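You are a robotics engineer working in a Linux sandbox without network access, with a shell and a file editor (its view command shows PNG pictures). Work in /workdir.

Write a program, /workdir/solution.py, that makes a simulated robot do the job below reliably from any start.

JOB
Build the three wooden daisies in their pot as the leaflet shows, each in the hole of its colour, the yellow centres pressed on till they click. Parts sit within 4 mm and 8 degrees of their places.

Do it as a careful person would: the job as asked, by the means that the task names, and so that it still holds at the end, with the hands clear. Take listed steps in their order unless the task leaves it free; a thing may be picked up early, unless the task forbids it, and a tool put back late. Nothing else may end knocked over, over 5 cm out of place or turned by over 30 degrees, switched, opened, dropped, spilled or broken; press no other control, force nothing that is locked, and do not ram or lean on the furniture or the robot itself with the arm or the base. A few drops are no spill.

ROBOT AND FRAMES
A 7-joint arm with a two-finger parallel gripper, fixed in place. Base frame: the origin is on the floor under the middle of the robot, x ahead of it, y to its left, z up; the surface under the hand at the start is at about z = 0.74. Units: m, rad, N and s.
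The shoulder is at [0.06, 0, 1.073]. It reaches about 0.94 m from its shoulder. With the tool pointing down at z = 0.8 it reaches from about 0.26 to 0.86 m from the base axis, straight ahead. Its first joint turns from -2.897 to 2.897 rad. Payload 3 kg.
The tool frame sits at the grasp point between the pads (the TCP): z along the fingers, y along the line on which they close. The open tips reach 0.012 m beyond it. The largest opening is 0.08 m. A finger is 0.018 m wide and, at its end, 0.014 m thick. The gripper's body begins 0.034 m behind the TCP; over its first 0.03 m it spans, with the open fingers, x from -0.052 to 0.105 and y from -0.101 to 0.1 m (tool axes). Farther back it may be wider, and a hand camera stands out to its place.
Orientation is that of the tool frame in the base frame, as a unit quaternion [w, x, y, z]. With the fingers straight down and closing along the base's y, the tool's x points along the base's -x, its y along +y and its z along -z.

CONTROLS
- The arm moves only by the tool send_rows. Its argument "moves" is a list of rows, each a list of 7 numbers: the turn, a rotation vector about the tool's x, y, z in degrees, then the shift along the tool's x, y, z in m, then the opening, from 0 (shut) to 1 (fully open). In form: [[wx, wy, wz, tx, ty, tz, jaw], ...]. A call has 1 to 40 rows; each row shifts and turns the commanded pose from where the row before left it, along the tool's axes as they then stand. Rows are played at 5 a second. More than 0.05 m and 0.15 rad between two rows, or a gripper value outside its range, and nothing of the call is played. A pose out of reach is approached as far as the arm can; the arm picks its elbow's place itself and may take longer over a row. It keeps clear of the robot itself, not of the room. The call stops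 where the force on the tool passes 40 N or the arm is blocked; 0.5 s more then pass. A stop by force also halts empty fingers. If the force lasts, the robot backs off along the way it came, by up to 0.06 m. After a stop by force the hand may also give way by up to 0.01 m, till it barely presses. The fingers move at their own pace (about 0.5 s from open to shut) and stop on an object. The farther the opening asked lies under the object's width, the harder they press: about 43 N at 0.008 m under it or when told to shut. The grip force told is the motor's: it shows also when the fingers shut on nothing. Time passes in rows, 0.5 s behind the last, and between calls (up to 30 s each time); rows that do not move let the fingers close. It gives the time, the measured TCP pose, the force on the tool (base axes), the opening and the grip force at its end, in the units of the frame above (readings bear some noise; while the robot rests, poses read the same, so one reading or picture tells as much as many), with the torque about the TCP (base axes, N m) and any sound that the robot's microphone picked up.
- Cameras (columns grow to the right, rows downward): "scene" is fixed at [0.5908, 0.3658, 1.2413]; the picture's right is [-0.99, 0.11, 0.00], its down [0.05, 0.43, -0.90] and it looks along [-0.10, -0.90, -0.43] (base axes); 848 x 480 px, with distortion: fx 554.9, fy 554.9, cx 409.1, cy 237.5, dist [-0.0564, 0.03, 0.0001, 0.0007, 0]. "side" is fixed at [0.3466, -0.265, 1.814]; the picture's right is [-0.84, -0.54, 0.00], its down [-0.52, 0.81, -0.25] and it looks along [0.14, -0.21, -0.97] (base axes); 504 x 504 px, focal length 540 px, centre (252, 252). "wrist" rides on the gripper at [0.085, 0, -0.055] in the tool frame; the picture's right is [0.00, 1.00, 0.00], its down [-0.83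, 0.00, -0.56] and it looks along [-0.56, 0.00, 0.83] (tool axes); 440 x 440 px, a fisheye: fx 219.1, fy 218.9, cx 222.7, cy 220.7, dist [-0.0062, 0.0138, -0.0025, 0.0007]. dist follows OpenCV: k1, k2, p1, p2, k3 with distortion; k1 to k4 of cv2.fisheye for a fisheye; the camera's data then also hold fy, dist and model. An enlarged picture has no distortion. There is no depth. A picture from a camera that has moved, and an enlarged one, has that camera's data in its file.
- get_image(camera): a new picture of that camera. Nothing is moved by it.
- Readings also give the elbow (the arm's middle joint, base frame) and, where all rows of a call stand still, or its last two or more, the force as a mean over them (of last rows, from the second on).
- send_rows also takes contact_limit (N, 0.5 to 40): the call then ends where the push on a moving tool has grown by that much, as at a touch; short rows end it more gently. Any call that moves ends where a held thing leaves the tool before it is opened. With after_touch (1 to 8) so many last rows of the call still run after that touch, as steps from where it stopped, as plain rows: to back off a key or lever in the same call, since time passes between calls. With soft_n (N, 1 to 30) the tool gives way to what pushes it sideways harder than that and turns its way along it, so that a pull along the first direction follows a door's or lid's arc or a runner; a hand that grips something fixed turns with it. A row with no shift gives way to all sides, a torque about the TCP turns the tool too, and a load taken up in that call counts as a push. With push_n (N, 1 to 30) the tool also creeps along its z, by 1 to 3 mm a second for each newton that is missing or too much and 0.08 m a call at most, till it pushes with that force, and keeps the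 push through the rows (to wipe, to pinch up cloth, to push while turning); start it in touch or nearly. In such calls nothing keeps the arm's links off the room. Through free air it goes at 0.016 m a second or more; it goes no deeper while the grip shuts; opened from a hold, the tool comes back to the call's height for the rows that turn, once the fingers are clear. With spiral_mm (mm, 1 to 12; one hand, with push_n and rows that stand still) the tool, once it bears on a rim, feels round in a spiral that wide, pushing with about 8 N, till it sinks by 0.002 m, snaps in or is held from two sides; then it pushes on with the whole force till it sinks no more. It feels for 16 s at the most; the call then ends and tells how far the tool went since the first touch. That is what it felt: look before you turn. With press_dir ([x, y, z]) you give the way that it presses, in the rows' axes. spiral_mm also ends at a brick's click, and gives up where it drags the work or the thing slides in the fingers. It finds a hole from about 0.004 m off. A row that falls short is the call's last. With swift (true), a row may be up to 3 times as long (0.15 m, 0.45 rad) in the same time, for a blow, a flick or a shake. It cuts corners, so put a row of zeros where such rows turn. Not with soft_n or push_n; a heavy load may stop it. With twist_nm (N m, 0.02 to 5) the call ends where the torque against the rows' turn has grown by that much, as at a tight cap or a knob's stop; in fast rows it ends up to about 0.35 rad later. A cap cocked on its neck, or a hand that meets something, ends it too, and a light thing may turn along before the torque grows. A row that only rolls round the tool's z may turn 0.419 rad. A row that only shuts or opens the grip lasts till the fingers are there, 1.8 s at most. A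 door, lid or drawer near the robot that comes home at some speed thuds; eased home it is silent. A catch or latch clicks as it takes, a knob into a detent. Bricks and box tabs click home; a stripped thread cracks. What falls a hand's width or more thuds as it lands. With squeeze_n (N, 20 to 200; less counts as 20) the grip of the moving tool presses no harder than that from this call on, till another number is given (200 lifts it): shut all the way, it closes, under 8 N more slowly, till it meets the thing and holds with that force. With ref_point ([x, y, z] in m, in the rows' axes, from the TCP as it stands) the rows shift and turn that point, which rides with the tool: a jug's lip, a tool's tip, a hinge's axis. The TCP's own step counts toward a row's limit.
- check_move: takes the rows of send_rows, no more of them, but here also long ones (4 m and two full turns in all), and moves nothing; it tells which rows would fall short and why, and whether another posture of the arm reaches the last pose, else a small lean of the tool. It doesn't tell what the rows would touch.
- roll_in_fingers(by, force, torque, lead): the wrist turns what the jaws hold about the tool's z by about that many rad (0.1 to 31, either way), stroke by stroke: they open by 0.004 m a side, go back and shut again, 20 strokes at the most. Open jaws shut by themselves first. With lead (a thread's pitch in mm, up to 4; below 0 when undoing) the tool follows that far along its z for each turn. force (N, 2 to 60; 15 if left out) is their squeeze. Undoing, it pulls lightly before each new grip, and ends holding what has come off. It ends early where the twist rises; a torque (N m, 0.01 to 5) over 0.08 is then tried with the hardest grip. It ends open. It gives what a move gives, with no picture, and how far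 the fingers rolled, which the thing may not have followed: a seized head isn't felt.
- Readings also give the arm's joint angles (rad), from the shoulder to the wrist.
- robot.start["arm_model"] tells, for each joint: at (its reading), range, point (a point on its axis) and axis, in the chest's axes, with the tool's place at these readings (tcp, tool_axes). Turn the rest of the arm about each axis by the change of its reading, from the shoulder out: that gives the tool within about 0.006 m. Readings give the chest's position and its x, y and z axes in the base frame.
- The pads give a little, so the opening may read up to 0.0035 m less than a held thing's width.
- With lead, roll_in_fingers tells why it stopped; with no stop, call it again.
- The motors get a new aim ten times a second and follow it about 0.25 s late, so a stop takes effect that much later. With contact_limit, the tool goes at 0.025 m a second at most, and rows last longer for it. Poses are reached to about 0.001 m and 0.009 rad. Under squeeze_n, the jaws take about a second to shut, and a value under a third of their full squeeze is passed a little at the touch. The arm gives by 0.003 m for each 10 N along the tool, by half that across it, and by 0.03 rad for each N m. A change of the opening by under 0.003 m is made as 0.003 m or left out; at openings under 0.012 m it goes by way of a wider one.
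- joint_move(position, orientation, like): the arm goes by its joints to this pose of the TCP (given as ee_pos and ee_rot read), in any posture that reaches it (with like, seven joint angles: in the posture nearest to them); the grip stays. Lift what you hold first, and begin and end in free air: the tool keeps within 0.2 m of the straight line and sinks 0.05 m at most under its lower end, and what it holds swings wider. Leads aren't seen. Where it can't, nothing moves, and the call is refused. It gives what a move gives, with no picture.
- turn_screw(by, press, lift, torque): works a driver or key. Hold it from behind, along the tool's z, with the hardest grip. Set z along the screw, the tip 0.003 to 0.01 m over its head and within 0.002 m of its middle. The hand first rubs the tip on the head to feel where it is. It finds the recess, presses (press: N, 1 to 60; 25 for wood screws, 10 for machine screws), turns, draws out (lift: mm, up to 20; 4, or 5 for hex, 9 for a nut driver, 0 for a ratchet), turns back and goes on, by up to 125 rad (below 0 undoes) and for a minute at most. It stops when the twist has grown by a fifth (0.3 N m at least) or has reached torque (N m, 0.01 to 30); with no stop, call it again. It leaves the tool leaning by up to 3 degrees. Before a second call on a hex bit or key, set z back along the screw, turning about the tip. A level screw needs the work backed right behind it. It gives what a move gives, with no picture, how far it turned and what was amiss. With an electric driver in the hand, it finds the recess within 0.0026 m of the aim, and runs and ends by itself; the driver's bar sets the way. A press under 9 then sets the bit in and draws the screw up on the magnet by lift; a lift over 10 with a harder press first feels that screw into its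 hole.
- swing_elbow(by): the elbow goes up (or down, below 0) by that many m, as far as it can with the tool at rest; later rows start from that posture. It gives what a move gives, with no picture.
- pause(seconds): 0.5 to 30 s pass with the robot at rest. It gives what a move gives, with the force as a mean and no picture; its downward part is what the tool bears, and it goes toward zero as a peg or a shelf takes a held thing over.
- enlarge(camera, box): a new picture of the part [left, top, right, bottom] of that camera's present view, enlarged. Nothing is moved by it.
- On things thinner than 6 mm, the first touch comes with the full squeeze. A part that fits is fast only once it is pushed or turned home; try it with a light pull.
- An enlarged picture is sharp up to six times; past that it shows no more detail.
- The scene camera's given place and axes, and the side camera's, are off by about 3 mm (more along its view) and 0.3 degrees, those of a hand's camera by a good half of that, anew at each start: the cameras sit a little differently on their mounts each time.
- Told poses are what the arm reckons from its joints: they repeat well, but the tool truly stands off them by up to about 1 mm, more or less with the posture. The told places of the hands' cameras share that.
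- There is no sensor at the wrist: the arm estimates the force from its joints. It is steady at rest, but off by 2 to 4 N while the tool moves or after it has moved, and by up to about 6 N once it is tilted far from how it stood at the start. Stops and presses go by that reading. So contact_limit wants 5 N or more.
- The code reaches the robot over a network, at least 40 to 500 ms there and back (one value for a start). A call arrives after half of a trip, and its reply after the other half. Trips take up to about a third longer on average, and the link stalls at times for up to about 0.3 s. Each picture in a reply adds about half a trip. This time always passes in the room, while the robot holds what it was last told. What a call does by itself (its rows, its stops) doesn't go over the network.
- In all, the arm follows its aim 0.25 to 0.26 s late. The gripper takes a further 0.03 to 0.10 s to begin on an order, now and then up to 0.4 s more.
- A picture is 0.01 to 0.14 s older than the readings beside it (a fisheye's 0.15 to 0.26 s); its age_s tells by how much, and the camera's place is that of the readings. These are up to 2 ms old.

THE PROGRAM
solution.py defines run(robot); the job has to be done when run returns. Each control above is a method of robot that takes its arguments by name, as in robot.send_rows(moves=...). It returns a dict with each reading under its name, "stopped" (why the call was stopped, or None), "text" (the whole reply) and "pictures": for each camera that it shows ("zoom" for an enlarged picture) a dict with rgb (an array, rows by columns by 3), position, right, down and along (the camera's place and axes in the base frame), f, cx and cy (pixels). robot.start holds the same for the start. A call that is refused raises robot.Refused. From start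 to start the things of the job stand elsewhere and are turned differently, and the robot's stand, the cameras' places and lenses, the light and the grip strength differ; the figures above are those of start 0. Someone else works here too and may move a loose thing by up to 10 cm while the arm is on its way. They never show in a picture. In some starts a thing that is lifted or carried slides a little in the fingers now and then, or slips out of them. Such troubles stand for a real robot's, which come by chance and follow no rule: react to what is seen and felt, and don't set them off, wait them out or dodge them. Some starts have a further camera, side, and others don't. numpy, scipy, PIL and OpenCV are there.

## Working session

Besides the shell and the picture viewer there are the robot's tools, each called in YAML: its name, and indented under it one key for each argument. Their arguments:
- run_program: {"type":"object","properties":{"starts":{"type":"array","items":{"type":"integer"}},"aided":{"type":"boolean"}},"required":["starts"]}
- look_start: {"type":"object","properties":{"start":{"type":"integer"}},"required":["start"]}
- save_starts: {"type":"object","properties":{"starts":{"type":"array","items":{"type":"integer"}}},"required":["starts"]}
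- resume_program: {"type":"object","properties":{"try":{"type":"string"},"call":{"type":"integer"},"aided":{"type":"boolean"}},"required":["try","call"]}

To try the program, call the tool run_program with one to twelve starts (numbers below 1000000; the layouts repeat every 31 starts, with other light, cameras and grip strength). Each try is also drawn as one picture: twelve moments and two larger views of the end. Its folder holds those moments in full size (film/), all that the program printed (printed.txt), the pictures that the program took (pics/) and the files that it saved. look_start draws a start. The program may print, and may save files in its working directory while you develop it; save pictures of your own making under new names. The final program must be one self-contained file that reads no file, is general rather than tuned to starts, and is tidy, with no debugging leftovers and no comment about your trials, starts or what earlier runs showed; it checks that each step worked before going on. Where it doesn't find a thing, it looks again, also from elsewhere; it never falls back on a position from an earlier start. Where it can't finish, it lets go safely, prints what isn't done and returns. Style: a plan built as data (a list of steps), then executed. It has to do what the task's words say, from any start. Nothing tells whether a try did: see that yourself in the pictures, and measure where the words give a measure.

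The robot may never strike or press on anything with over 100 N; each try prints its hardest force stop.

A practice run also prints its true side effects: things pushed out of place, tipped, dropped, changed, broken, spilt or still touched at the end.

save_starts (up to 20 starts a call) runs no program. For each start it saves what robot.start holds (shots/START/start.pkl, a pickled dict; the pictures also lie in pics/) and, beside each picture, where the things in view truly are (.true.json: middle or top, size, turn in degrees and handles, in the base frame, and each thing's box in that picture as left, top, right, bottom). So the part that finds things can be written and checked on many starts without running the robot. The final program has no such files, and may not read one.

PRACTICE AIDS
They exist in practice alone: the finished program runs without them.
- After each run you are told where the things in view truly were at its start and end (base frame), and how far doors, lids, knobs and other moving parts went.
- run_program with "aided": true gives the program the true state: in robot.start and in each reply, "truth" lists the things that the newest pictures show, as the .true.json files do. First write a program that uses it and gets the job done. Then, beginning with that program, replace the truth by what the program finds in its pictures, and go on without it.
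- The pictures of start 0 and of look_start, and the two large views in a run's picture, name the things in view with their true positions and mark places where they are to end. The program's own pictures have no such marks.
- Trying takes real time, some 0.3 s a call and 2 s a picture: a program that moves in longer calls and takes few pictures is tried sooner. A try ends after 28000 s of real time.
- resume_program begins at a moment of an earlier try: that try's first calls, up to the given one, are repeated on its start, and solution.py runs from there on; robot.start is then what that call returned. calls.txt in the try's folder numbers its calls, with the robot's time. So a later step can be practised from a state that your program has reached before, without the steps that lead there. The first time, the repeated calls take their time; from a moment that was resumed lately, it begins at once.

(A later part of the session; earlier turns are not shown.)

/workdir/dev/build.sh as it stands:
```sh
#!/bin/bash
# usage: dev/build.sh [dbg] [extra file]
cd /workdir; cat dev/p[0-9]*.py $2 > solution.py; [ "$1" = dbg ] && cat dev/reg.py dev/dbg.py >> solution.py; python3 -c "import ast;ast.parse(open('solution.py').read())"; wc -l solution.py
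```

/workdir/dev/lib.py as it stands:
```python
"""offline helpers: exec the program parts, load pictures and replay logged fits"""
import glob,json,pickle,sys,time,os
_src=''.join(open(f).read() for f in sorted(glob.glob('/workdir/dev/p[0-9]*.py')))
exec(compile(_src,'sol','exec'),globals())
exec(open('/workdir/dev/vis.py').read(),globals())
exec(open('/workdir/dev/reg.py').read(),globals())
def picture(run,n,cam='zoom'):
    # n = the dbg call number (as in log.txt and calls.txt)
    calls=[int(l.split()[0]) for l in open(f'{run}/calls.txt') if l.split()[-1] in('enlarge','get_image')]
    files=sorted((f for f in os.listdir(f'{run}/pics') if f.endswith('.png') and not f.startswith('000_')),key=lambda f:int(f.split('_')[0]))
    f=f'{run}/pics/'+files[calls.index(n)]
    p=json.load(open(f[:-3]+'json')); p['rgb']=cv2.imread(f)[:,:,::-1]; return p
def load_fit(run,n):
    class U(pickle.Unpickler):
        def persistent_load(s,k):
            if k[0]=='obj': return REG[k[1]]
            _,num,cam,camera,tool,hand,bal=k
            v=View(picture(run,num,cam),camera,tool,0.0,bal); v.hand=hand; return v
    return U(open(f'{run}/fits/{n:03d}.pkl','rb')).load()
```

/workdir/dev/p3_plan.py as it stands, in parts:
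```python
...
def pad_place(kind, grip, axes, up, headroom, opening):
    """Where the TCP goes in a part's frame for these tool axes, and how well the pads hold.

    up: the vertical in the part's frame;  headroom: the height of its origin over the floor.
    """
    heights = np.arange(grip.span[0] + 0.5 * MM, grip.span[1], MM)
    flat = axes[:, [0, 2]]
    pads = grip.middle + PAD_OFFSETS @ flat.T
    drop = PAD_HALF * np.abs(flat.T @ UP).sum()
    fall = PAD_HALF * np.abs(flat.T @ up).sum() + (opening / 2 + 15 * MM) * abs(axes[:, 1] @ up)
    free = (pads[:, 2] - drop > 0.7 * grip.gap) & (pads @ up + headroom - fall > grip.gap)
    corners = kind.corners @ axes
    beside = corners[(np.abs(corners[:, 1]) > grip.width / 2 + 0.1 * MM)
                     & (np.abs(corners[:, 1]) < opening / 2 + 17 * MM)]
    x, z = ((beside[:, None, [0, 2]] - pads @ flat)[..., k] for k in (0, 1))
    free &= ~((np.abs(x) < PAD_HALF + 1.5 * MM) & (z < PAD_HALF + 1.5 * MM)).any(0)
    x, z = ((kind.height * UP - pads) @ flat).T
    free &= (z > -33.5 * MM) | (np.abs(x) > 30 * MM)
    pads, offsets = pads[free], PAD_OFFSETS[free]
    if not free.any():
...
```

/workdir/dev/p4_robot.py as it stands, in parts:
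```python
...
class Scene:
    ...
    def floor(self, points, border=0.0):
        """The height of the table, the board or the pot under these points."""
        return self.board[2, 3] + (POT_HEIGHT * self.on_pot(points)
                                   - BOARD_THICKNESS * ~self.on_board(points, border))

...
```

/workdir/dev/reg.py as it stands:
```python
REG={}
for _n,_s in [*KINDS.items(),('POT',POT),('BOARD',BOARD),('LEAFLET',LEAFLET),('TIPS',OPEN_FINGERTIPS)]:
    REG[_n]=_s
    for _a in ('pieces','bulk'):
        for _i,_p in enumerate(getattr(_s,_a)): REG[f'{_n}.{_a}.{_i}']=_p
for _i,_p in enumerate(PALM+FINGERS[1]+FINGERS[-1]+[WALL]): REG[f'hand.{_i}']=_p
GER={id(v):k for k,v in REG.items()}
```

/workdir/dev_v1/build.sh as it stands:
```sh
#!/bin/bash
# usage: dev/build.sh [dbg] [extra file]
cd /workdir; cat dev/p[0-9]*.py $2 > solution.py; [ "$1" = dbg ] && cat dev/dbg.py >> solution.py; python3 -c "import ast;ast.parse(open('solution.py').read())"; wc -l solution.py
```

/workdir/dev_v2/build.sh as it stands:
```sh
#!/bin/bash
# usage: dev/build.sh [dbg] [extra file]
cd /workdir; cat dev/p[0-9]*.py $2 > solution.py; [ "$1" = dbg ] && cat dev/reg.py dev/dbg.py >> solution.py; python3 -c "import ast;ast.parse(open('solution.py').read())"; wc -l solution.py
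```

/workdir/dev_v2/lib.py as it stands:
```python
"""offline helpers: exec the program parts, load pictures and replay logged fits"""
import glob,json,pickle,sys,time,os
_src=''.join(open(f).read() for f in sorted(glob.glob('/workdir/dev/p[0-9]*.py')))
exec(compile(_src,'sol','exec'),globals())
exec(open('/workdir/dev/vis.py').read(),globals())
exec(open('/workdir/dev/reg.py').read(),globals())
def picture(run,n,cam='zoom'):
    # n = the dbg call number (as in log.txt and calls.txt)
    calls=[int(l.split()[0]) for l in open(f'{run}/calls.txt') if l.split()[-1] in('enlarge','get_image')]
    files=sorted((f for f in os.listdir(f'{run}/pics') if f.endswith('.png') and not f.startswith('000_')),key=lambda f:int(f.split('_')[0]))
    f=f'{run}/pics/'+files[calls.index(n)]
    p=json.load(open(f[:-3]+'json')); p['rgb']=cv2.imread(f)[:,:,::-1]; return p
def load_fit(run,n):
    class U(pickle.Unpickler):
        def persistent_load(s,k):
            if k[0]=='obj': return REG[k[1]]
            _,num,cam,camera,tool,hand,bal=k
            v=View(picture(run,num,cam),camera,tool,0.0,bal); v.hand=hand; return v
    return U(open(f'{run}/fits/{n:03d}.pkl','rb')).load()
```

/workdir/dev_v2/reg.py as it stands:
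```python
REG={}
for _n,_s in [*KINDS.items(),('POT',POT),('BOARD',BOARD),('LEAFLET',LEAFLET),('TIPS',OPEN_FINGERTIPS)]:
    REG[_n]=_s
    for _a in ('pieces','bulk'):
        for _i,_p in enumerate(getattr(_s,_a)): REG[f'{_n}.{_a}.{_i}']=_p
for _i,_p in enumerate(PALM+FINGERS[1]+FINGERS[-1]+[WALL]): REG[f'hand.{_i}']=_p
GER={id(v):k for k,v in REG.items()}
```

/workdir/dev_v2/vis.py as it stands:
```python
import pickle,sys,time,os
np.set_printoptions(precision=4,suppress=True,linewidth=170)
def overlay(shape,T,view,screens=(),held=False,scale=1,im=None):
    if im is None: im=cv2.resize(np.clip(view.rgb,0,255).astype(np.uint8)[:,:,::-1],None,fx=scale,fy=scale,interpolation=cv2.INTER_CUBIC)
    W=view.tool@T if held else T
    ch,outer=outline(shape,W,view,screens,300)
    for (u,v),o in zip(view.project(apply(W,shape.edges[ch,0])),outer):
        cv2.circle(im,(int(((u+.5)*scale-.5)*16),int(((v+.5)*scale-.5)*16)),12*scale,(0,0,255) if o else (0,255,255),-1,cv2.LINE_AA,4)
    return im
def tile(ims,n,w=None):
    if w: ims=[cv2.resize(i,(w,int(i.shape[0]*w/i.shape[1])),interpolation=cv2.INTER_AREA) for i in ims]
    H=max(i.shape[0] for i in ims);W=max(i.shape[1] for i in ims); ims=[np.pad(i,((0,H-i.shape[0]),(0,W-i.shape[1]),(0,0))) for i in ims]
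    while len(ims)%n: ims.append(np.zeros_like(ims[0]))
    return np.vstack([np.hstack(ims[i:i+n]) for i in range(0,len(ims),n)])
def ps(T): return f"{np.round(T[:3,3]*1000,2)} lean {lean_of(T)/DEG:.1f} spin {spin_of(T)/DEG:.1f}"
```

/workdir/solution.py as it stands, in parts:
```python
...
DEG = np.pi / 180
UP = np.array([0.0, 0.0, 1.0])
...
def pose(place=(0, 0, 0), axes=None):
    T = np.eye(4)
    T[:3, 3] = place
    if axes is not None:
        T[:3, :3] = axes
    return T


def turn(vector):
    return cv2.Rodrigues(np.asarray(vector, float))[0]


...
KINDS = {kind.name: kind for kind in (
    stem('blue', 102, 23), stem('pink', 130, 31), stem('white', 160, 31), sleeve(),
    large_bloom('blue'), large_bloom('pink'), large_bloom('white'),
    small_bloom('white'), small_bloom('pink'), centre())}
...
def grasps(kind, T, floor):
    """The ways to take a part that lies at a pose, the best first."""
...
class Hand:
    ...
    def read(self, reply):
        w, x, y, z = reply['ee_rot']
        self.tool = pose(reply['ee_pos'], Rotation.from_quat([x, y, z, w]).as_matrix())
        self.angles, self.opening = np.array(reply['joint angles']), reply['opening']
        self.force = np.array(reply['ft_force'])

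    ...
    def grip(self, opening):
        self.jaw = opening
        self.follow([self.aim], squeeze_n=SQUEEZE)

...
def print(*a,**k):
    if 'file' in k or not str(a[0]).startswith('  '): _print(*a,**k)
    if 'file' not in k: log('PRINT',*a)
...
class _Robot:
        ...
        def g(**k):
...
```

```bash
cd /workdir && wc -l dev/p[0-9]*.py solution.py && grep -c "def inspect\|def clear_heights\|class Grip\|def find_missing\|def save_state" solution.py && python3 -c "
exec(open('dev/lib.py').read())
import time
for name in ('leaf sleeve','yellow centre','blue stem','large blue bloom','small pink bloom'):
    k=KINDS[name]
    for lean in (0,90,180):
        axes=turn([0,lean*DEG,0])@turn(UP*np.pi/2); T=pose((0.5,0,0.749-(k.corners@axes[2]).min()),axes)
        t=time.time(); g=grasps(k,T,0.749)
        print(name,lean,len(g),sorted({(round(x.tilt/DEG),round(x.grip.width*1000)) for x in g}),[round(x.cost,1) for x in g[:2]],f'{time.time()-t:.1f}s')
" | cut -c1-400
```

```text
   352 dev/p1_geom.py
   212 dev/p2_vision.py
   274 dev/p3_plan.py
   331 dev/p4_robot.py
   187 dev/p5_look.py
   557 dev/p6_job.py
  2026 solution.py
  3939 total
5
leaf sleeve 0 888 [(-45, 16), (-45, 56), (-38, 16), (-38, 56), (-30, 16), (-30, 56), (-22, 16), (-22, 56), (-15, 16), (-15, 56), (-7, 16), (-7, 56), (0, 16), (0, 56), (7, 16), (7, 56), (15, 16), (15, 56), (22, 16), (22, 56), (30, 16), (30, 56), (38, 16), (38, 56), (45, 16), (45, 56)] [np.float64(0.0), np.float64(0.0)] 0.6s
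leaf sleeve 90 52 [(-135, 56), (-128, 56), (-120, 56), (-112, 56), (-105, 56), (-98, 56), (-90, 56), (-82, 56), (-75, 56), (-68, 56), (-60, 56), (-52, 56), (-45, 56), (45, 56), (52, 56), (60, 56), (68, 56), (75, 56), (82, 56), (90, 56), (98, 56), (105, 56), (112, 56), (120, 56), (128, 56), (135, 56)] [np.float64(4.0), np.float64(4.0)] 0.1s
leaf sleeve 180 80 [(-180, 16), (-180, 56), (-172, 16), (-172, 56), (-165, 16), (-165, 56), (165, 16), (165, 56), (172, 16), (172, 56)] [np.float64(0.0), np.float64(0.0)] 0.4s
yellow centre 0 624 [(-45, 18), (-38, 18), (-30, 18), (-22, 18), (-15, 18), (-7, 18), (0, 18), (7, 18), (15, 18), (22, 18), (30, 18), (38, 18), (45, 18)] [np.float64(0.5), np.float64(0.5)] 0.2s
yellow centre 90 32 [(-112, 18), (-105, 18), (-98, 18), (-90, 18), (-82, 18), (-75, 18), (-68, 18), (-60, 18), (60, 18), (68, 18), (75, 18), (82, 18), (90, 18), (98, 18), (105, 18), (112, 18)] [np.float64(0.5), np.float64(0.5)] 0.0s
yellow centre 180 0 [] [] 0.1s
blue stem 0 624 [(-45, 8), (-38, 8), (-30, 8), (-22, 8), (-15, 8), (-7, 8), (0, 8), (7, 8), (15, 8), (22, 8), (30, 8), (38, 8), (45, 8)] [np.float64(0.0), np.float64(0.0)] 0.7s
blue stem 90 52 [(-135, 8), (-128, 8), (-120, 8), (-112, 8), (-105, 8), (-98, 8), (-90, 8), (-82, 8), (-75, 8), (-68, 8), (-60, 8), (-52, 8), (-45, 8), (45, 8), (52, 8), (60, 8), (68, 8), (75, 8), (82, 8), (90, 8), (98, 8), (105, 8), (112, 8), (120, 8), (128, 8), (135, 8)] [np.float64(0.0), np.float64(0.0)] 0.0s
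blue stem 180 624 [(-180, 8), (-172, 8), (-165, 8), (-158, 8), (-150, 8), (-142, 8), (-135, 8), (135, 8), (142, 8), (150, 8), (158, 8), (165, 8), (172, 8)] [np.float64(0.0), np.float64(0.0)] 0.7s
large blue bloom 0 260 [(-45, 51), (-38, 51), (-30, 51), (-22, 51), (-15, 51), (-7, 51), (0, 51), (7, 51), (15, 51), (22, 51), (30, 51), (38, 51), (45, 51)] [np.float64(0.0), np.float64(0.0)] 0.2s
large blue bloom 90 0 [] [] 0.0s
large blue bloom 180 0 [] [] 0.0s
small pink bloom 0 112 [(-22, 34), (-15, 34), (-7, 34), (0, 34), (7, 34), (15, 34), (22, 34)] [np.float64(1.1), np.float64(1.1)] 0.1s
small pink bloom 90 0 [] [] 0.0s
small pink bloom 180 0 [] [] 0.0s
```

```bash
cd /workdir && python3 - <<'EOF'
p='/workdir/dev/p3_plan.py'; s=open(p).read()
s=s.replace('''    free = (pads[:, 2] - drop > 0.7 * grip.gap) & (pads @ up + headroom - fall > grip.gap)
''','''    free = pads @ up + headroom - fall > grip.gap
    if axes[2, 2] < 0.3:
        free &= pads[:, 2] - drop > 0.7 * grip.gap
''')
s=s.replace('''    up: the vertical in the part's frame;  headroom: the height of its origin over the floor.
''','''    up: the vertical in the part's frame;  headroom: the height of its origin over the floor.
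    Unless the tool comes from the side of the foot, the pads stay over that, to stand it up.
''')
open(p,'w').write(s)
EOF
dev/build.sh dbg
```

```text
2029 solution.py
```

run_program:
  starts: [0,1,2,6,7,9,16,19]
  aided: true

```text
start 0: the program ran to its end; ended at 764 s after 501 calls; force stops 0; side effects: none; picture: runs/017_start0/film.png
truly, at the start (base frame, m): short stem middle [0.651, -0.481, 0.804], turned -135.0 degrees; leaf sleeve middle [0.623, -0.452, 0.762], turned 70.0 degrees; large blue bloom middle [0.602, -0.562, 0.756], turned -152.0 degrees; medium stem middle [0.7, -0.431, 0.818], turned -135.0 degrees; leaf sleeve middle [0.56, -0.44, 0.762], turned 81.0 degrees; large pink bloom middle [0.224, -0.735, 0.756], turned -83.0 degrees; small white bloom middle [0.35, -0.619, 0.759], turned -135.0 degrees; long stem middle [0.75, -0.382, 0.833], turned -135.0 degrees; leaf sleeve middle [0.807, -0.347, 0.762], turned -148.0 degrees; large white bloom middle [0.325, -0.828, 0.756], turned -176.0 degrees; small pink bloom middle [0.29, -0.679, 0.759], turned -135.0 degrees; daisy centre middle [0.502, -0.332, 0.756], turned -135.0 degrees; daisy centre middle [0.552, -0.283, 0.756], turned -135.0 degrees; daisy centre middle [0.463, -0.153, 0.747], turned -117.0 degrees; daisy pot middle [0.46, -0.502, 0.777], turned -135.0 degrees; daisy work board middle [0.474, -0.516, 0.756], turned -135.0 degrees
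truly, at the end (base frame, m): short stem middle [0.42, -0.513, 0.832], turned -150.0 degrees; leaf sleeve middle [0.487, -0.53, 0.818], turned 165.0 degrees; large blue bloom middle [0.42, -0.512, 0.867], turned -171.0 degrees; medium stem middle [0.47, -0.463, 0.846], turned -151.0 degrees; leaf sleeve middle [0.421, -0.513, 0.818], turned -134.0 degrees; large pink bloom middle [0.47, -0.464, 0.887], turned -63.0 degrees; small white bloom middle [0.47, -0.464, 0.898], turned 135.0 degrees; long stem middle [0.488, -0.53, 0.861], turned -150.0 degrees; leaf sleeve middle [0.47, -0.463, 0.818], turned -75.0 degrees; large white bloom middle [0.488, -0.531, 0.917], turned -98.0 degrees; small pink bloom middle [0.488, -0.531, 0.928], turned -135.0 degrees; daisy centre middle [0.47, -0.463, 0.91], turned -162.0 degrees; daisy centre middle [0.42, -0.513, 0.882], turned -12.0 degrees; daisy centre middle [0.488, -0.531, 0.94], turned -143.0 degrees; daisy pot middle [0.46, -0.502, 0.777], turned -135.0 degrees; daisy work board middle [0.474, -0.516, 0.756], turned -135.0 degrees
mount the small pink bloom of the white daisy: no small pink bloom can be reached
mount the small pink bloom of the white daisy: the small pink bloom lies otherwise than it seemed
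The three daisies are built.

start 1: the program ran to its end; ended at 699 s after 506 calls; force stops 0; side effects: none; picture: runs/017_start1/film.png
truly, at the start (base frame, m): short stem middle [0.8, 0.22, 0.804], turned -90.0 degrees; leaf sleeve middle [0.799, 0.064, 0.762], turned -68.0 degrees; large blue bloom middle [0.82, -0.136, 0.756], turned -32.0 degrees; medium stem middle [0.8, 0.29, 0.818], turned -90.0 degrees; leaf sleeve middle [0.759, 0.287, 0.762], turned -100.0 degrees; large pink bloom middle [0.7, -0.297, 0.756], turned 173.0 degrees; small white bloom middle [0.685, -0.09, 0.759], turned -90.0 degrees; long stem middle [0.8, 0.36, 0.833], turned -90.0 degrees; leaf sleeve middle [0.691, 0.325, 0.762], turned -105.0 degrees; large white bloom middle [0.818, -0.292, 0.756], turned 85.0 degrees; small pink bloom middle [0.685, -0.175, 0.759], turned -90.0 degrees; daisy centre middle [0.59, 0.22, 0.756], turned -90.0 degrees; daisy centre middle [0.599, 0.309, 0.756], turned -153.0 degrees; daisy centre middle [0.488, 0.351, 0.749], turned -92.0 degrees; daisy pot middle [0.68, 0.07, 0.777], turned -90.0 degrees; daisy work board middle [0.7, 0.07, 0.756], turned -90.0 degrees
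truly, at the end (base frame, m): short stem middle [0.66, 0.035, 0.832], turned -105.0 degrees; leaf sleeve middle [0.66, 0.106, 0.818], turned -31.0 degrees; large blue bloom middle [0.66, 0.035, 0.867], turned -18.0 degrees; medium stem middle [0.66, 0.105, 0.846], turned -106.0 degrees; leaf sleeve middle [0.72, 0.07, 0.818], turned -151.0 degrees; large pink bloom middle [0.659, 0.105, 0.887], turned -127.0 degrees; small white bloom middle [0.66, 0.105, 0.898], turned -45.0 degrees; long stem middle [0.72, 0.07, 0.861], turned -120.0 degrees; leaf sleeve middle [0.66, 0.035, 0.818], turned -90.0 degrees; large white bloom middle [0.72, 0.07, 0.917], turned 162.0 degrees; small pink bloom middle [0.719, 0.07, 0.928], turned -45.0 degrees; daisy centre middle [0.66, 0.105, 0.91], turned -136.0 degrees; daisy centre middle [0.66, 0.035, 0.882], turned -50.0 degrees; daisy centre middle [0.72, 0.07, 0.94], turned 151.0 degrees; daisy pot middle [0.68, 0.07, 0.777], turned -90.0 degrees; daisy work board middle [0.7, 0.07, 0.756], turned -90.0 degrees
The three daisies are built.

start 2: the program ran to its end; ended at 603 s after 479 calls; force stops 0; side effects: none; picture: runs/017_start2/film.png
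truly, at the start (base frame, m): short stem middle [0.75, 0.07, 0.804], turned -90.0 degrees; leaf sleeve middle [0.745, -0.043, 0.762], turned 61.0 degrees; large blue bloom middle [0.762, -0.206, 0.756], turned 158.0 degrees; medium stem middle [0.75, 0.14, 0.818], turned -90.0 degrees; leaf sleeve middle [0.64, 0.14, 0.762], turned 0.0 degrees; large pink bloom middle [0.616, -0.394, 0.756], turned -93.0 degrees; small white bloom middle [0.635, -0.24, 0.759], turned -90.0 degrees; long stem middle [0.75, 0.21, 0.833], turned -90.0 degrees; leaf sleeve middle [0.808, 0.181, 0.762], turned 109.0 degrees; large white bloom middle [0.699, -0.402, 0.756], turned 27.0 degrees; small pink bloom middle [0.635, -0.325, 0.759], turned -90.0 degrees; daisy centre middle [0.538, -0.224, 0.756], turned -47.0 degrees; daisy centre middle [0.441, 0.206, 0.748], turned 73.0 degrees; daisy centre middle [0.338, 0.105, 0.747], turned -17.0 degrees; daisy pot middle [0.63, -0.08, 0.777], turned -90.0 degrees; daisy work board middle [0.65, -0.08, 0.756], turned -90.0 degrees
truly, at the end (base frame, m): short stem middle [0.61, -0.115, 0.832], turned -106.0 degrees; leaf sleeve middle [0.669, -0.081, 0.818], turned 30.0 degrees; large blue bloom middle [0.61, -0.115, 0.867], turned 126.0 degrees; medium stem middle [0.61, -0.045, 0.846], turned -105.0 degrees; leaf sleeve middle [0.61, -0.045, 0.818], turned -30.0 degrees; large pink bloom middle [0.609, -0.045, 0.887], turned -90.0 degrees; small white bloom middle [0.61, -0.045, 0.898], turned 180.0 degrees; long stem middle [0.67, -0.08, 0.861], turned -120.0 degrees; leaf sleeve middle [0.609, -0.115, 0.818], turned 90.0 degrees; large white bloom middle [0.669, -0.081, 0.917], turned 54.0 degrees; small pink bloom middle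 [0.669, -0.08, 0.928], turned -90.0 degrees; daisy centre middle [0.61, -0.115, 0.882], turned 120.0 degrees; daisy centre middle [0.67, -0.08, 0.94], turned -63.0 degrees; daisy centre middle [0.61, -0.045, 0.91], turned 23.0 degrees; daisy pot middle [0.63, -0.08, 0.777], turned -90.0 degrees; daisy work board middle [0.65, -0.08, 0.756], turned -90.0 degrees
The three daisies are built.

start 6: the program ran to its end; ended at 786 s after 551 calls; force stops 0; side effects: none; picture: runs/017_start6/film.png
truly, at the start (base frame, m): short stem middle [0.75, 0.12, 0.804], turned -90.0 degrees; leaf sleeve middle [0.787, 0.109, 0.762], turned -80.0 degrees; large blue bloom middle [0.765, 0.004, 0.756], turned 80.0 degrees; medium stem middle [0.75, 0.19, 0.818], turned -90.0 degrees; leaf sleeve middle [0.64, 0.19, 0.762], turned 0.0 degrees; large pink bloom middle [0.669, -0.364, 0.756], turned 17.0 degrees; small white bloom middle [0.635, -0.19, 0.759], turned -90.0 degrees; long stem middle [0.75, 0.26, 0.833], turned -90.0 degrees; leaf sleeve middle [0.698, 0.261, 0.762], turned 118.0 degrees; large white bloom middle [0.827, -0.309, 0.753], turned -54.0 degrees; small pink bloom middle [0.635, -0.275, 0.759], turned -90.0 degrees; daisy centre middle [0.54, 0.12, 0.756], turned -90.0 degrees; daisy centre middle [0.406, 0.182, 0.747], turned -68.0 degrees; daisy centre middle [0.495, 0.257, 0.756], turned 104.0 degrees; daisy pot middle [0.63, -0.03, 0.777], turned -90.0 degrees; daisy work board middle [0.65, -0.03, 0.756], turned -90.0 degrees
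truly, at the end (base frame, m): short stem middle [0.61, -0.065, 0.832], turned -121.0 degrees; leaf sleeve middle [0.67, -0.03, 0.818], turned 31.0 degrees; large blue bloom middle [0.609, -0.065, 0.867], turned -18.0 degrees; medium stem middle [0.61, 0.005, 0.846], turned -105.0 degrees; leaf sleeve middle [0.61, -0.065, 0.818], turned 90.0 degrees; large pink bloom middle [0.61, 0.005, 0.887], turned 18.0 degrees; small white bloom middle [0.61, 0.005, 0.898], turned -45.0 degrees; long stem middle [0.67, -0.03, 0.861], turned -105.0 degrees; leaf sleeve middle [0.61, 0.005, 0.818], turned -23.0 degrees; large white bloom middle [0.67, -0.03, 0.917], turned 90.0 degrees; small pink bloom middle [0.67, -0.03, 0.928], turned -90.0 degrees; daisy centre middle [0.61, 0.005, 0.91], turned -120.0 degrees; daisy centre middle [0.67, -0.03, 0.94], turned -73.0 degrees; daisy centre middle [0.61, -0.065, 0.882], turned -154.0 degrees; daisy pot middle [0.63, -0.03, 0.777], turned -90.0 degrees; daisy work board middle [0.65, -0.03, 0.756], turned -90.0 degrees
mount the large white bloom of the white daisy: the white stem does not show
mount the large white bloom of the white daisy: the white stem does not show
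mount the large white bloom of the white daisy: the white stem does not show
mount the large white bloom of the white daisy: the large white bloom has to be taken another way
mount the yellow centre of the blue daisy: the yellow centre lies otherwise than it seemed
The three daisies are built.

start 7: the program ran to its end; ended at 751 s after 544 calls; force stops 0; side effects: none; picture: runs/017_start7/film.png
truly, at the start (base frame, m): short stem middle [0.8, 0.07, 0.804], turned -90.0 degrees; leaf sleeve middle [0.751, 0.085, 0.762], turned 31.0 degrees; large blue bloom middle [0.823, -0.022, 0.756], turned 48.0 degrees; medium stem middle [0.8, 0.14, 0.818], turned -90.0 degrees; leaf sleeve middle [0.847, -0.105, 0.762], turned -76.0 degrees; large pink bloom middle [0.752, -0.486, 0.756], turned -103.0 degrees; small white bloom middle [0.685, -0.24, 0.759], turned -90.0 degrees; long stem middle [0.8, 0.21, 0.833], turned -90.0 degrees; leaf sleeve middle [0.857, 0.259, 0.762], turned -134.0 degrees; large white bloom middle [0.861, -0.353, 0.756], turned -99.0 degrees; small pink bloom middle [0.685, -0.325, 0.759], turned -90.0 degrees; daisy centre middle [0.59, 0.07, 0.756], turned -90.0 degrees; daisy centre middle [0.51, 0.197, 0.747], turned -132.0 degrees; daisy centre middle [0.59, 0.21, 0.756], turned -90.0 degrees; daisy pot middle [0.68, -0.08, 0.777], turned -90.0 degrees; daisy work board middle [0.7, -0.08, 0.756], turned -90.0 degrees
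truly, at the end (base frame, m): short stem middle [0.66, -0.115, 0.832], turned -105.0 degrees; leaf sleeve middle [0.659, -0.115, 0.818], turned 90.0 degrees; large blue bloom middle [0.659, -0.115, 0.867], turned 126.0 degrees; medium stem middle [0.66, -0.044, 0.846], turned -105.0 degrees; leaf sleeve middle [0.66, -0.044, 0.818], turned 149.0 degrees; large pink bloom middle [0.66, -0.045, 0.887], turned 54.0 degrees; small white bloom middle [0.66, -0.045, 0.898], turned -180.0 degrees; long stem middle [0.72, -0.08, 0.861], turned -139.0 degrees; leaf sleeve middle [0.72, -0.08, 0.818], turned -150.0 degrees; large white bloom middle [0.72, -0.08, 0.917], turned 18.0 degrees; small pink bloom middle [0.72, -0.079, 0.928], turned -90.0 degrees; daisy centre middle [0.66, -0.044, 0.91], turned -122.0 degrees; daisy centre middle [0.72, -0.08, 0.94], turned -89.0 degrees; daisy centre middle [0.66, -0.115, 0.882], turned 32.0 degrees; daisy pot middle [0.68, -0.08, 0.777], turned -90.0 degrees; daisy work board middle [0.7, -0.08, 0.756], turned -90.0 degrees
The three daisies are built.

start 9: the program ran to its end; ended at 958 s after 660 calls; force stops 0; side effects: none; picture: runs/017_start9/film.png
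truly, at the start (base frame, m): short stem middle [0.75, 0.07, 0.804], turned -90.0 degrees; leaf sleeve middle [0.784, 0.032, 0.762], turned -91.0 degrees; large blue bloom middle [0.779, -0.139, 0.756], turned -154.0 degrees; medium stem middle [0.75, 0.14, 0.818], turned -90.0 degrees; leaf sleeve middle [0.666, -0.201, 0.762], turned 2.0 degrees; large pink bloom middle [0.742, -0.481, 0.756], turned 23.0 degrees; small white bloom middle [0.635, -0.24, 0.759], turned -90.0 degrees; long stem middle [0.75, 0.21, 0.833], turned -90.0 degrees; leaf sleeve middle [0.661, 0.187, 0.762], turned 167.0 degrees; large white bloom middle [0.749, -0.347, 0.756], turned 26.0 degrees; small pink bloom middle [0.635, -0.325, 0.759], turned -90.0 degrees; daisy centre middle [0.54, 0.07, 0.756], turned -90.0 degrees; daisy centre middle [0.471, 0.158, 0.747], turned -59.0 degrees; daisy centre middle [0.556, 0.307, 0.756], turned 69.0 degrees; daisy pot middle [0.63, -0.08, 0.777], turned -90.0 degrees; daisy work board middle [0.65, -0.08, 0.756], turned -90.0 degrees
truly, at the end (base frame, m): short stem middle [0.61, -0.115, 0.832], turned -105.0 degrees; leaf sleeve middle [0.61, -0.045, 0.818], turned -30.0 degrees; large blue bloom middle [0.609, -0.115, 0.867], turned -162.0 degrees; medium stem middle [0.61, -0.045, 0.846], turned -75.0 degrees; leaf sleeve middle [0.669, -0.08, 0.818], turned 31.0 degrees; large pink bloom middle [0.61, -0.045, 0.887], turned -162.0 degrees; small white bloom middle [0.61, -0.045, 0.898], turned -135.0 degrees; long stem middle [0.67, -0.079, 0.861], turned -105.0 degrees; leaf sleeve middle [0.61, -0.115, 0.818], turned -90.0 degrees; large white bloom middle [0.67, -0.079, 0.917], turned 18.0 degrees; small pink bloom middle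 [0.635, -0.325, 0.759], turned -90.0 degrees; daisy centre middle [0.54, 0.07, 0.756], turned -90.0 degrees; daisy centre middle [0.471, 0.158, 0.747], turned -59.0 degrees; daisy centre middle [0.556, 0.307, 0.756], turned 69.0 degrees; daisy pot middle [0.63, -0.08, 0.777], turned -90.0 degrees; daisy work board middle [0.65, -0.08, 0.756], turned -90.0 degrees
truly, parts that move: light switch rocker turns from -7 (shut) to 7 (open) degrees: 7 at the start, 7 to 7 on the way, 7 at the end
mount the small white bloom of the pink daisy: the small white bloom has to be taken another way
mount the small pink bloom of the white daisy: no small pink bloom can be reached
mount the small pink bloom of the white daisy: no small pink bloom can be found
mount the small pink bloom of the white daisy: no small pink bloom can be found
mount the small pink bloom of the white daisy: no small pink bloom can be found
mount the small pink bloom of the white daisy: no small pink bloom can be found
mount the small pink bloom of the white daisy: no small pink bloom can be found
mount the small pink bloom of the white daisy: the arm stopped on its way: it fell short
mount the small pink bloom of the white daisy: no small pink bloom can be reached
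Not done: mount the small pink bloom of the white daisy; mount the yellow centre of the blue daisy; press the yellow centre of the blue daisy; mount the yellow centre of the pink daisy; press the yellow centre of the pink daisy; mount the yellow centre of the white daisy; press the yellow centre of the white daisy; inspect; withdraw

start 16: the program ran to its end; ended at 868 s after 512 calls; force stops 0; side effects: none; picture: runs/017_start16/film.png
truly, at the start (base frame, m): short stem middle [0.8, 0.17, 0.804], turned -90.0 degrees; leaf sleeve middle [0.746, 0.155, 0.762], turned 140.0 degrees; large blue bloom middle [0.8, -0.093, 0.756], turned 45.0 degrees; medium stem middle [0.8, 0.24, 0.818], turned -90.0 degrees; leaf sleeve middle [0.69, 0.24, 0.762], turned 0.0 degrees; large pink bloom middle [0.869, -0.252, 0.756], turned 115.0 degrees; small white bloom middle [0.685, -0.14, 0.759], turned -90.0 degrees; long stem middle [0.8, 0.31, 0.833], turned -90.0 degrees; leaf sleeve middle [0.857, 0.355, 0.762], turned 143.0 degrees; large white bloom middle [0.663, -0.312, 0.756], turned 47.0 degrees; small pink bloom middle [0.685, -0.225, 0.759], turned -90.0 degrees; daisy centre middle [0.59, 0.17, 0.756], turned -90.0 degrees; daisy centre middle [0.61, 0.264, 0.756], turned 75.0 degrees; daisy centre middle [0.556, 0.294, 0.756], turned -25.0 degrees
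truly, at the end (base frame, m): short stem middle [0.66, -0.015, 0.832], turned -105.0 degrees; leaf sleeve middle [0.66, 0.056, 0.818], turned 150.0 degrees; large blue bloom middle [0.66, -0.014, 0.867], turned 18.0 degrees; medium stem middle [0.66, 0.056, 0.846], turned -104.0 degrees; leaf sleeve middle [0.66, -0.015, 0.818], turned 90.0 degrees; large pink bloom middle [0.66, 0.056, 0.887], turned 162.0 degrees; small white bloom middle [0.66, 0.056, 0.898], turned -45.0 degrees; long stem middle [0.72, 0.02, 0.861], turned -105.0 degrees; leaf sleeve middle [0.72, 0.021, 0.818], turned 30.0 degrees; large white bloom middle [0.721, 0.021, 0.917], turned 91.0 degrees; small pink bloom middle [0.72, 0.021, 0.928], turned -44.0 degrees; daisy centre middle [0.72, 0.02, 0.94], turned -98.0 degrees; daisy centre middle [0.66, 0.056, 0.91], turned 31.0 degrees; daisy centre middle [0.66, -0.015, 0.882], turned 77.0 degrees; daisy pot middle [0.68, 0.02, 0.777], turned -90.0 degrees; daisy work board middle [0.7, 0.02, 0.756], turned -90.0 degrees
mount the large pink bloom of the pink daisy: the fingers did not close on the large pink bloom
The three daisies are built.

start 19: the program ran to its end; ended at 779 s after 489 calls; force stops 0; side effects: none; picture: runs/017_start19/film.png
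truly, at the start (base frame, m): short stem middle [0.8, 0.22, 0.804], turned -90.0 degrees; leaf sleeve middle [0.689, 0.191, 0.762], turned -89.0 degrees; large blue bloom middle [0.816, -0.144, 0.756], turned 162.0 degrees; medium stem middle [0.8, 0.29, 0.818], turned -90.0 degrees; leaf sleeve middle [0.734, 0.254, 0.762], turned -73.0 degrees; large pink bloom middle [0.854, -0.225, 0.756], turned 168.0 degrees; small white bloom middle [0.685, -0.09, 0.759], turned -90.0 degrees; long stem middle [0.8, 0.36, 0.833], turned -90.0 degrees; leaf sleeve middle [0.839, 0.425, 0.762], turned 32.0 degrees; large white bloom middle [0.792, -0.315, 0.756], turned -127.0 degrees; small pink bloom middle [0.685, -0.175, 0.759], turned -90.0 degrees; daisy centre middle [0.594, -0.032, 0.756], turned -179.0 degrees; daisy centre middle [0.484, 0.338, 0.747], turned 77.0 degrees; daisy centre middle [0.555, 0.34, 0.756], turned -83.0 degrees; daisy pot middle [0.68, 0.07, 0.777], turned -90.0 degrees; daisy work board middle [0.7, 0.07, 0.756], turned -90.0 degrees
truly, at the end (base frame, m): short stem middle [0.66, 0.035, 0.832], turned -106.0 degrees; leaf sleeve middle [0.66, 0.105, 0.818], turned -30.0 degrees; large blue bloom middle [0.659, 0.035, 0.867], turned -162.0 degrees; medium stem middle [0.66, 0.105, 0.846], turned -105.0 degrees; leaf sleeve middle [0.659, 0.035, 0.818], turned -90.0 degrees; large pink bloom middle [0.66, 0.105, 0.887], turned -162.0 degrees; small white bloom middle [0.66, 0.105, 0.898], turned -45.0 degrees; long stem middle [0.72, 0.07, 0.861], turned -120.0 degrees; leaf sleeve middle [0.72, 0.07, 0.818], turned 30.0 degrees; large white bloom middle [0.72, 0.069, 0.917], turned -90.0 degrees; small pink bloom middle [0.72, 0.07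, 0.928], turned -45.0 degrees; daisy centre middle [0.66, 0.105, 0.91], turned 165.0 degrees; daisy centre middle [0.72, 0.07, 0.94], turned 42.0 degrees; daisy centre middle [0.66, 0.035, 0.882], turned 25.0 degrees; daisy pot middle [0.68, 0.07, 0.777], turned -90.0 degrees; daisy work board middle [0.7, 0.07, 0.756], turned -90.0 degrees
mount the small white bloom of the pink daisy: the small white bloom has to be taken another way
mount the yellow centre of the white daisy: the yellow centre lies otherwise than it seemed
The three daisies are built.
```

```bash
cd /workdir && grep -n "small\|white 1\|white 2\|white 3\|pink [123]" runs/017_start9/log.txt | grep -v "Not done" | cut -c1-230 | sed 's/  */ /g' | head -60; echo; grep -n "small pink" runs/017_start0/log.txt | cut -c1-230 | sed 's/  */ /g' | head -20
```

```text
25:[ 49 c53] identify pink 2 at [398.34 91.97 8. ] area 2747 len 65 -> large pink bloom 2.2s
29:[ 53 c53] identify white 2 at [279.66 92.07 8. ] area 1156 len 56 -> large white bloom 3.9s
30:[ 75 c53] fit#13 refit small pink bloom n=2 score 0.38 [ 635. -323.9 760.6] lean 179.4 spin 111.7 moved [ 0.01 -0.07 -0.07] [-0.36 0.01 -0.05] err [ 0.04 1.1 -2.36] (true yaw -90.0 tilt 0)
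31:[ 75 c53] identify pink 2 at [245.72 -14.43 8. ] area 1370 len 44 -> small pink bloom 22.3s
35:[ 96 c53] fit#16 refit small white bloom n=2 score 0.78 [ 634.9 -238.6 753.6] lean 0.4 spin 0.1 moved [ 0.02 -0.03 -0.02] [-0.11 -0.01 -0.06] err [-0.15 1.38 -1.44] (true yaw -90.0 tilt 0)
36:[ 96 c53] fit#17 refit small white bloom n=2 score 0.78 [ 634.8 -238.6 753.6] lean 0.0 spin 0.1 moved [-0.04 -0.03 -0.43] [ 0. -0. -0.08] err [-0.17 1.38 -1.36] (true yaw -90.0 tilt 0)
37:[ 97 c53] identify white 2 at [163.97 -13.66 8. ] area 986 len 39 -> small white bloom 2.3s
43:[ 119 c53] identify white 1 at [-368.84 -262.21 8. ] area 767 len 50 -> None 6.1s
45:[ 123 c53] identify white 1 at [-122.23 -246.3 8. ] area 601 len 38 -> None 3.5s
330:[ 650 c325] === STEP mount the small white bloom of the pink daisy
331:[ 651 c325] choices small white bloom [159.84 -13.89 9.57] 6 [(3.5, 0, 0), (3.6, 7, 0), (3.6, 0, 0), (3.7, 0, 0)] 0.7s
335:[ 655 c328] fit#87 refit small white bloom n=1 score 0.80 [ 634.5 -240.1 754.1] lean 0.3 spin 0.2 moved [-0.3 -1.47 0.44] [0.19 0.19 0.1 ] err [-0.45 -0.11 -0.92] (true yaw -90.0 tilt 0)
336:[ 655 c328] fit#88 refit small white bloom n=1 score 0.80 [ 634.6 -240.1 754.1] lean 0.0 spin 0.1 moved [ 0.02 -0.04 0.03] [ 0. 0. -0.09] err [-0.45 -0.14 -0.9 ] (true yaw -90.0 tilt 0)
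341:[ 662 c334] fit#89 measure_hold small white bloom held n=1 score 0.67 [-0.88 -0.08 12.95] moved [-0.82 -0.09 -0.95] [0.02 0.08 0.13] err [-0.47 0.04 -0.29] (true yaw -90.0 tilt 0)
347:[ 673 c339] fit#90 refit small white bloom n=1 score 0.82 [ 521.7 -258.7 747.5] lean 0.5 spin -60.0 moved [-2.05 0.22 -0.52] [ 0.19 0.48 -0.03] err [-0.29 0.24 -1.45] (true yaw -150.0 tilt 0)
348:[ 673 c339] fit#91 refit small white bloom n=1 score 0.81 [ 521.7 -258.8 747.6] lean 0.0 spin -60.2 moved [-0.05 -0.06 -0.42] [ 0. 0. -0.14] err [-0.35 0.22 -1.35] (true yaw -150.0 tilt 0)
349:[ 673 c339] PRINT mount the small white bloom of the pink daisy: the small white bloom has to be taken another way
351:[ 674 c340] choices small white bloom [ 179.83 -127.1 3.58] 7 [(2.8, 0, 0), (2.8, 0, 0), (2.8, 0, 0), (2.9, 0, 0)] 0.5s
355:[ 677 c343] fit#92 refit small white bloom n=1 score 0.80 [ 521.7 -258.9 748. ] lean 0.4 spin -60.0 moved [ 0.07 -0.13 0.4 ] [0.2 0.36 0.2 ] err [-0.27 0.06 -0.95] (true yaw -150.0 tilt 0)
356:[ 677 c343] fit#93 refit small white bloom n=1 score 0.80 [ 521.7 -259. 748.1] lean 0.0 spin -60.1 moved [-0. -0.04 -0.01] [ 0. 0. -0.12] err [-0.27 0.04 -0.94] (true yaw -150.0 tilt 0)
361:[ 684 c349] fit#94 measure_hold small white bloom held n=1 score 0.70 [-0.88 -0.09 14.32] moved [-0.75 -0.08 -0.52] [0.21 0.49 0.07] err [ 0.23 0.28 -0.76] (true yaw -150.0 tilt 0)
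367:[ 697 c354] fit#96 measure_hold small white bloom held n=1 score 0.66 [-0.89 -0.11 14.39] moved [-0.02 -0.02 0.07] [-0.21 0.2 0.08] err [ 0.15 -0.69 -0.86] (true yaw -135.0 tilt 0)
375:[ 726 c363] fit#97 find_on_seat small white bloom n=1 score 0.74 [610. -44.8 893.5] lean 0.3 spin -90.0 moved [ 0.44 -0.03 0.78] [-0.28 0.05 0.04] err [-0.01 0.21 -0.51] (true yaw -135.0 tilt 0)
376:[ 726 c363] === STEP mount the small pink bloom of the white daisy
377:[ 727 c363] choices small pink bloom [245.12 -13.81 8.58] 0 [] 0.9s
378:[ 727 c363] PRINT mount the small pink bloom of the white daisy: no small pink bloom can be reached
384:[ 741 c370] identify pink 2 at [245.49 -13.67 8. ] area 1163 len 40 -> None 6.2s
398:[ 765 c384] fit#99 refit small pink bloom n=2 score 0.32 [ 635.2 -324. 760.6] lean 179.6 spin 129.7 moved [-0.01 -0. 0.03] [-0.03 0.15 -0.08] err [ 0.21 1.01 -2.41] (true yaw -90.0 tilt 0)
399:[ 765 c384] identify pink 2 at [246.23 -13.92 8. ] area 1382 len 44 -> None 4.1s
409:[ 782 c394] fit#101 refit small pink bloom n=2 score 0.30 [ 634.1 -324.2 763.4] lean 178.7 spin -161.3 moved [-0.06 0.01 -0.09] [-0.44 -0.34 -0.1 ] err [-0.89 0.93 0.43] (true yaw -90.0 tilt 0)
410:[ 782 c394] identify pink 2 at [244.39 -13.77 8. ] area 1307 len 43 -> None 4.0s
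424:[ 807 c409] identify pink 3 at [245.04 -11.08 8. ] area 1336 len 44 -> None 3.7s
426:[ 807 c409] PRINT mount the small pink bloom of the white daisy: no small pink bloom can be found
432:[ 824 c416] fit#104 refit small pink bloom n=2 score 0.29 [ 635.2 -324.2 752. ] lean 0.8 spin 45.0 moved [ 0.03 0.08 -0.18] [ 0.55 -0.26 0.04] err [ 0.17 0.82 -2.99] (true yaw -90.0 tilt 0)
433:[ 824 c416] fit#105 refit small pink bloom n=2 score 0.29 [ 634.5 -324.2 753.8] lean 0.0 spin 44.9 moved [-0.68 -0.01 -0.3 ] [-0. -0. -0.07] err [-0.47 0.77 -1.23] (true yaw -90.0 tilt 0)
434:[ 824 c416] identify pink 2 at [246.17 -13.85 8. ] area 1161 len 40 -> None 5.5s
448:[ 848 c430] fit#107 refit small pink bloom n=2 score 0.32 [ 635. -323.9 753.1] lean 0.7 spin 0.2 moved [ 0.03 0. -0.1 ] [ 0.32 -0.34 0.03] err [ 0.02 1.03 -1.89] (true yaw -90.0 tilt 0)
449:[ 849 c430] fit#108 refit small pink bloom n=2 score 0.34 [ 634.9 -323.9 753.6] lean 0.0 spin 0.1 moved [-0.1 0.03 -0.51] [-0. 0. -0.05] err [-0.05 1.1 -1.44] (true yaw -90.0 tilt 0)
450:[ 849 c430] identify pink 2 at [246.43 -14.1 8. ] area 1377 len 44 -> None 4.0s
460:[ 867 c440] fit#110 refit small pink bloom n=2 score 0.32 [ 634.2 -324. 754.7] lean 1.0 spin 0.1 moved [0.02 0.03 0.04] [ 0.15 0.03 -0.01] err [-0.83 0.95 -0.28] (true yaw -90.0 tilt 0)
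461:[ 867 c440] fit#111 refit small pink bloom n=2 score 0.32 [ 634.2 -324.1 754.5] lean 0.0 spin 0.0 moved [-0.03 -0.1 0.45] [ 0. -0. -0.06] err [-0.85 0.92 -0.48] (true yaw -90.0 tilt 0)
462:[ 868 c440] identify pink 2 at [244.48 -13.83 8. ] area 1292 len 44 -> None 4.2s
476:[ 895 c455] identify pink 3 at [244.81 -11.17 8. ] area 1318 len 44 -> None 3.9s
478:[ 895 c455] PRINT mount the small pink bloom of the white daisy: no small pink bloom can be found
484:[ 910 c462] identify pink 2 at [246.15 -13.79 8. ] area 1168 len 39 -> None 4.4s
498:[ 933 c476] identify pink 2 at [246.06 -13.87 8. ] area 1375 len 44 -> None 4.1s
508:[ 950 c486] fit#116 refit small pink bloom n=2 score 0.30 [ 634.2 -324. 762.7] lean 178.2 spin 170.7 moved [0.01 0.02 0.17] [0.59 0.23 0.05] err [-0.78 1.09 -0.34] (true yaw -90.0 tilt 0)
509:[ 950 c486] identify pink 2 at [244.55 -13.87 8. ] area 1307 len 44 -> None 4.5s
523:[ 979 c501] identify pink 3 at [245.02 -11.16 8. ] area 1343 len 44 -> None 7.4s
525:[ 979 c501] PRINT mount the small pink bloom of the white daisy: no small pink bloom can be found
531:[ 995 c508] identify pink 2 at [246.25 -13.78 8. ] area 1172 len 39 -> None 5.2s
545:[ 1017 c522] fit#120 refit small pink bloom n=2 score 0.33 [ 635. -324.3 760.4] lean 179.7 spin -173.3 moved [-0. -0.09 -0.14] [-0.7 -0.21 -0.02] err [ 0.02 0.71 -2.56] (true yaw -90.0 tilt 0)
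546:[ 1017 c522] identify pink 2 at [246.16 -14.26 8. ] area 1382 len 45 -> None 4.2s
556:[ 1034 c532] identify pink 2 at [244.71 -14.15 8. ] area 1294 len 45 -> None 4.0s
570:[ 1059 c547] identify pink 3 at [244.89 -11.19 8. ] area 1328 len 44 -> None 4.3s
572:[ 1059 c547] PRINT mount the small pink bloom of the white daisy: no small pink bloom can be found
578:[ 1073 c554] identify pink 2 at [246.07 -13.61 8. ] area 1177 len 39 -> None 4.6s
592:[ 1096 c568] fit#125 refit small pink bloom n=2 score 0.32 [ 635.3 -324.3 752.1] lean 0.6 spin 45.2 moved [-0.06 -0.01 0.08] [ 0.37 0.46 -0.06] err [ 0.3 0.71 -2.89] (true yaw -90.0 tilt 0)
593:[ 1096 c568] fit#126 refit small pink bloom n=2 score 0.31 [ 635.1 -324.1 753.2] lean 0.0 spin 45.2 moved [-0.2 0.14 -0.9 ] [-0. 0. -0.08] err [ 0.14 0.87 -1.83] (true yaw -90.0 tilt 0)
594:[ 1096 c568] identify pink 2 at [246.1 -14.25 8. ] area 1395 len 44 -> None 4.8s

28:[ 69 c53] fit#11 refit small pink bloom n=2 score 0.50 [ 289.4 -676.9 762.5] lean 179.1 spin -117.0 moved [ 0.04 -0.08 -0.02] [-0.03 -0.33 0.05] err [-0.59 2. -0.54] (true yaw -135.0 tilt 0)
29:[ 69 c53] identify pink 2 at [244.76 -14.35 8. ] area 1568 len 47 -> small pink bloom 17.0s
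370:[ 814 c364] === STEP mount the small pink bloom of the white daisy
371:[ 815 c364] choices small pink bloom [242.43 -13.17 9.85] 0 [] 1.1s
372:[ 815 c364] PRINT mount the small pink bloom of the white daisy: no small pink bloom can be reached
378:[ 824 c371] fit#101 refit small pink bloom n=2 score 0.67 [ 289.6 -678.3 751.4] lean 1.0 spin 44.9 moved [0.01 0.04 0.05] [ 0.02 -0.08 -0.05] err [-0.4 0.71 -3.59] (true yaw -135.0 tilt 0)
379:[ 824 c371] fit#102 refit small pink bloom n=2 score 0.63 [ 289.6 -678.4 750.7] lean 0.0 spin 44.8 moved [-0.03 -0.09 2.08] [-0. 0. -0.04] err [-0.38 0.56 -4.31] (true yaw -135.0 tilt 0)
380:[ 824 c371] identify pink 2 at [242.9 -12.81 8. ] area 1262 len 42 -> small pink bloom 0.6s
381:[ 825 c371] choices small pink bloom [243.3 -12. 6.08] 6 [(2.9, 0, 0), (3.0, 0, 0), (3.2, 0, 0), (3.5, -7, 0)] 0.6s
385:[ 829 c374] fit#103 refit small pink bloom n=1 score 0.75 [ 288.6 -678.1 753.7] lean 0.1 spin 44.7 moved [-1.06 0.3 3.01] [ 0.01 0.07 -0.15] err [-1.44 0.86 -1.3 ] (true yaw -135.0 tilt 0)
386:[ 829 c374] fit#104 refit small pink bloom n=1 score 0.75 [ 288.4 -678.1 753.9] lean 0.0 spin 44.7 moved [-0.16 0.08 -0.71] [0. 0. 0.02] err [-1.6 0.94 -1.1 ] (true yaw -135.0 tilt 0)
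387:[ 830 c375] PRINT mount the small pink bloom of the white daisy: the small pink bloom lies otherwise than it seemed
389:[ 832 c376] choices small pink bloom [243.9 -13.13 9.29] 11 [(2.4, 0, 0), (2.5, 0, 0), (2.6, 0, 0), (2.7, 0, 0)] 1.3s
392:[ 835 c379] fit#105 refit small pink bloom n=1 score 0.75 [ 288.9 -677.9 753.7] lean 0.1 spin 44.7 moved [ 0.46 0.2 -0.15] [0.05 0.05 0. ] err [-1.14 1.14 -1.25] (true yaw -135.0 tilt 0)
393:[ 835 c379] fit#106 refit small pink bloom n=1 score 0.75 [ 288.7 -677.8 753.9] lean 0.0 spin 44.7 moved [-0.13 0.06 -0.69] [0. 0. 0.01] err [-1.28 1.2 -1.09] (true yaw -135.0 tilt 0)
398:[ 844 c385] fit#107 measure_hold small pink bloom held n=1 score 0.59 [-0.99 0.05 14. ] moved [-0.98 0.04 0.32] [ 0.23 0.01 -0.24] err [-1.15 0.14 -1.99] (true yaw -135.0 tilt 0)
404:[ 858 c390] fit#109 measure_hold small pink bloom held n=1 score 0.66 [-1.4 0.09 14.28] moved [-0.41 0.05 0.28] [0.48 0.01 0.08] err [-0.38 0.11 -2.57] (true yaw -135.0 tilt 0)
412:[ 880 c400] fit#110 find_on_seat small pink bloom n=1 score 0.59 [ 486.6 -530.4 922.3] lean 0.3 spin -134.9 moved [-0.25 -0.41 -0.6 ] [-0.28 -0.08 0.07] err [-0.36 0.62 -1.72] (true yaw -135.0 tilt 0)
496:[ 1105 c478] fit#128 measure_daisy small pink bloom n=2 score 0.52 [ 486.8 -530.7 922.3] lean 0.4 spin -134.9 moved [-0.08 -0.78 -0.62] [-0.35 -0.14 0.02] err [-1.19 0.25 -1.73] (true yaw -135.0 tilt 0)
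521:[ 1156 c500] fit#133 measure_daisy small pink bloom n=2 score 0.43 [ 487.7 -530.4 921.7] lean 0.7 spin -134.9 moved [ 0.84 -0.47 -1.22] [-0.18 0.65 0.04] err [-0.32 0.53 -2.33] (true yaw -135.0 tilt 0)
```

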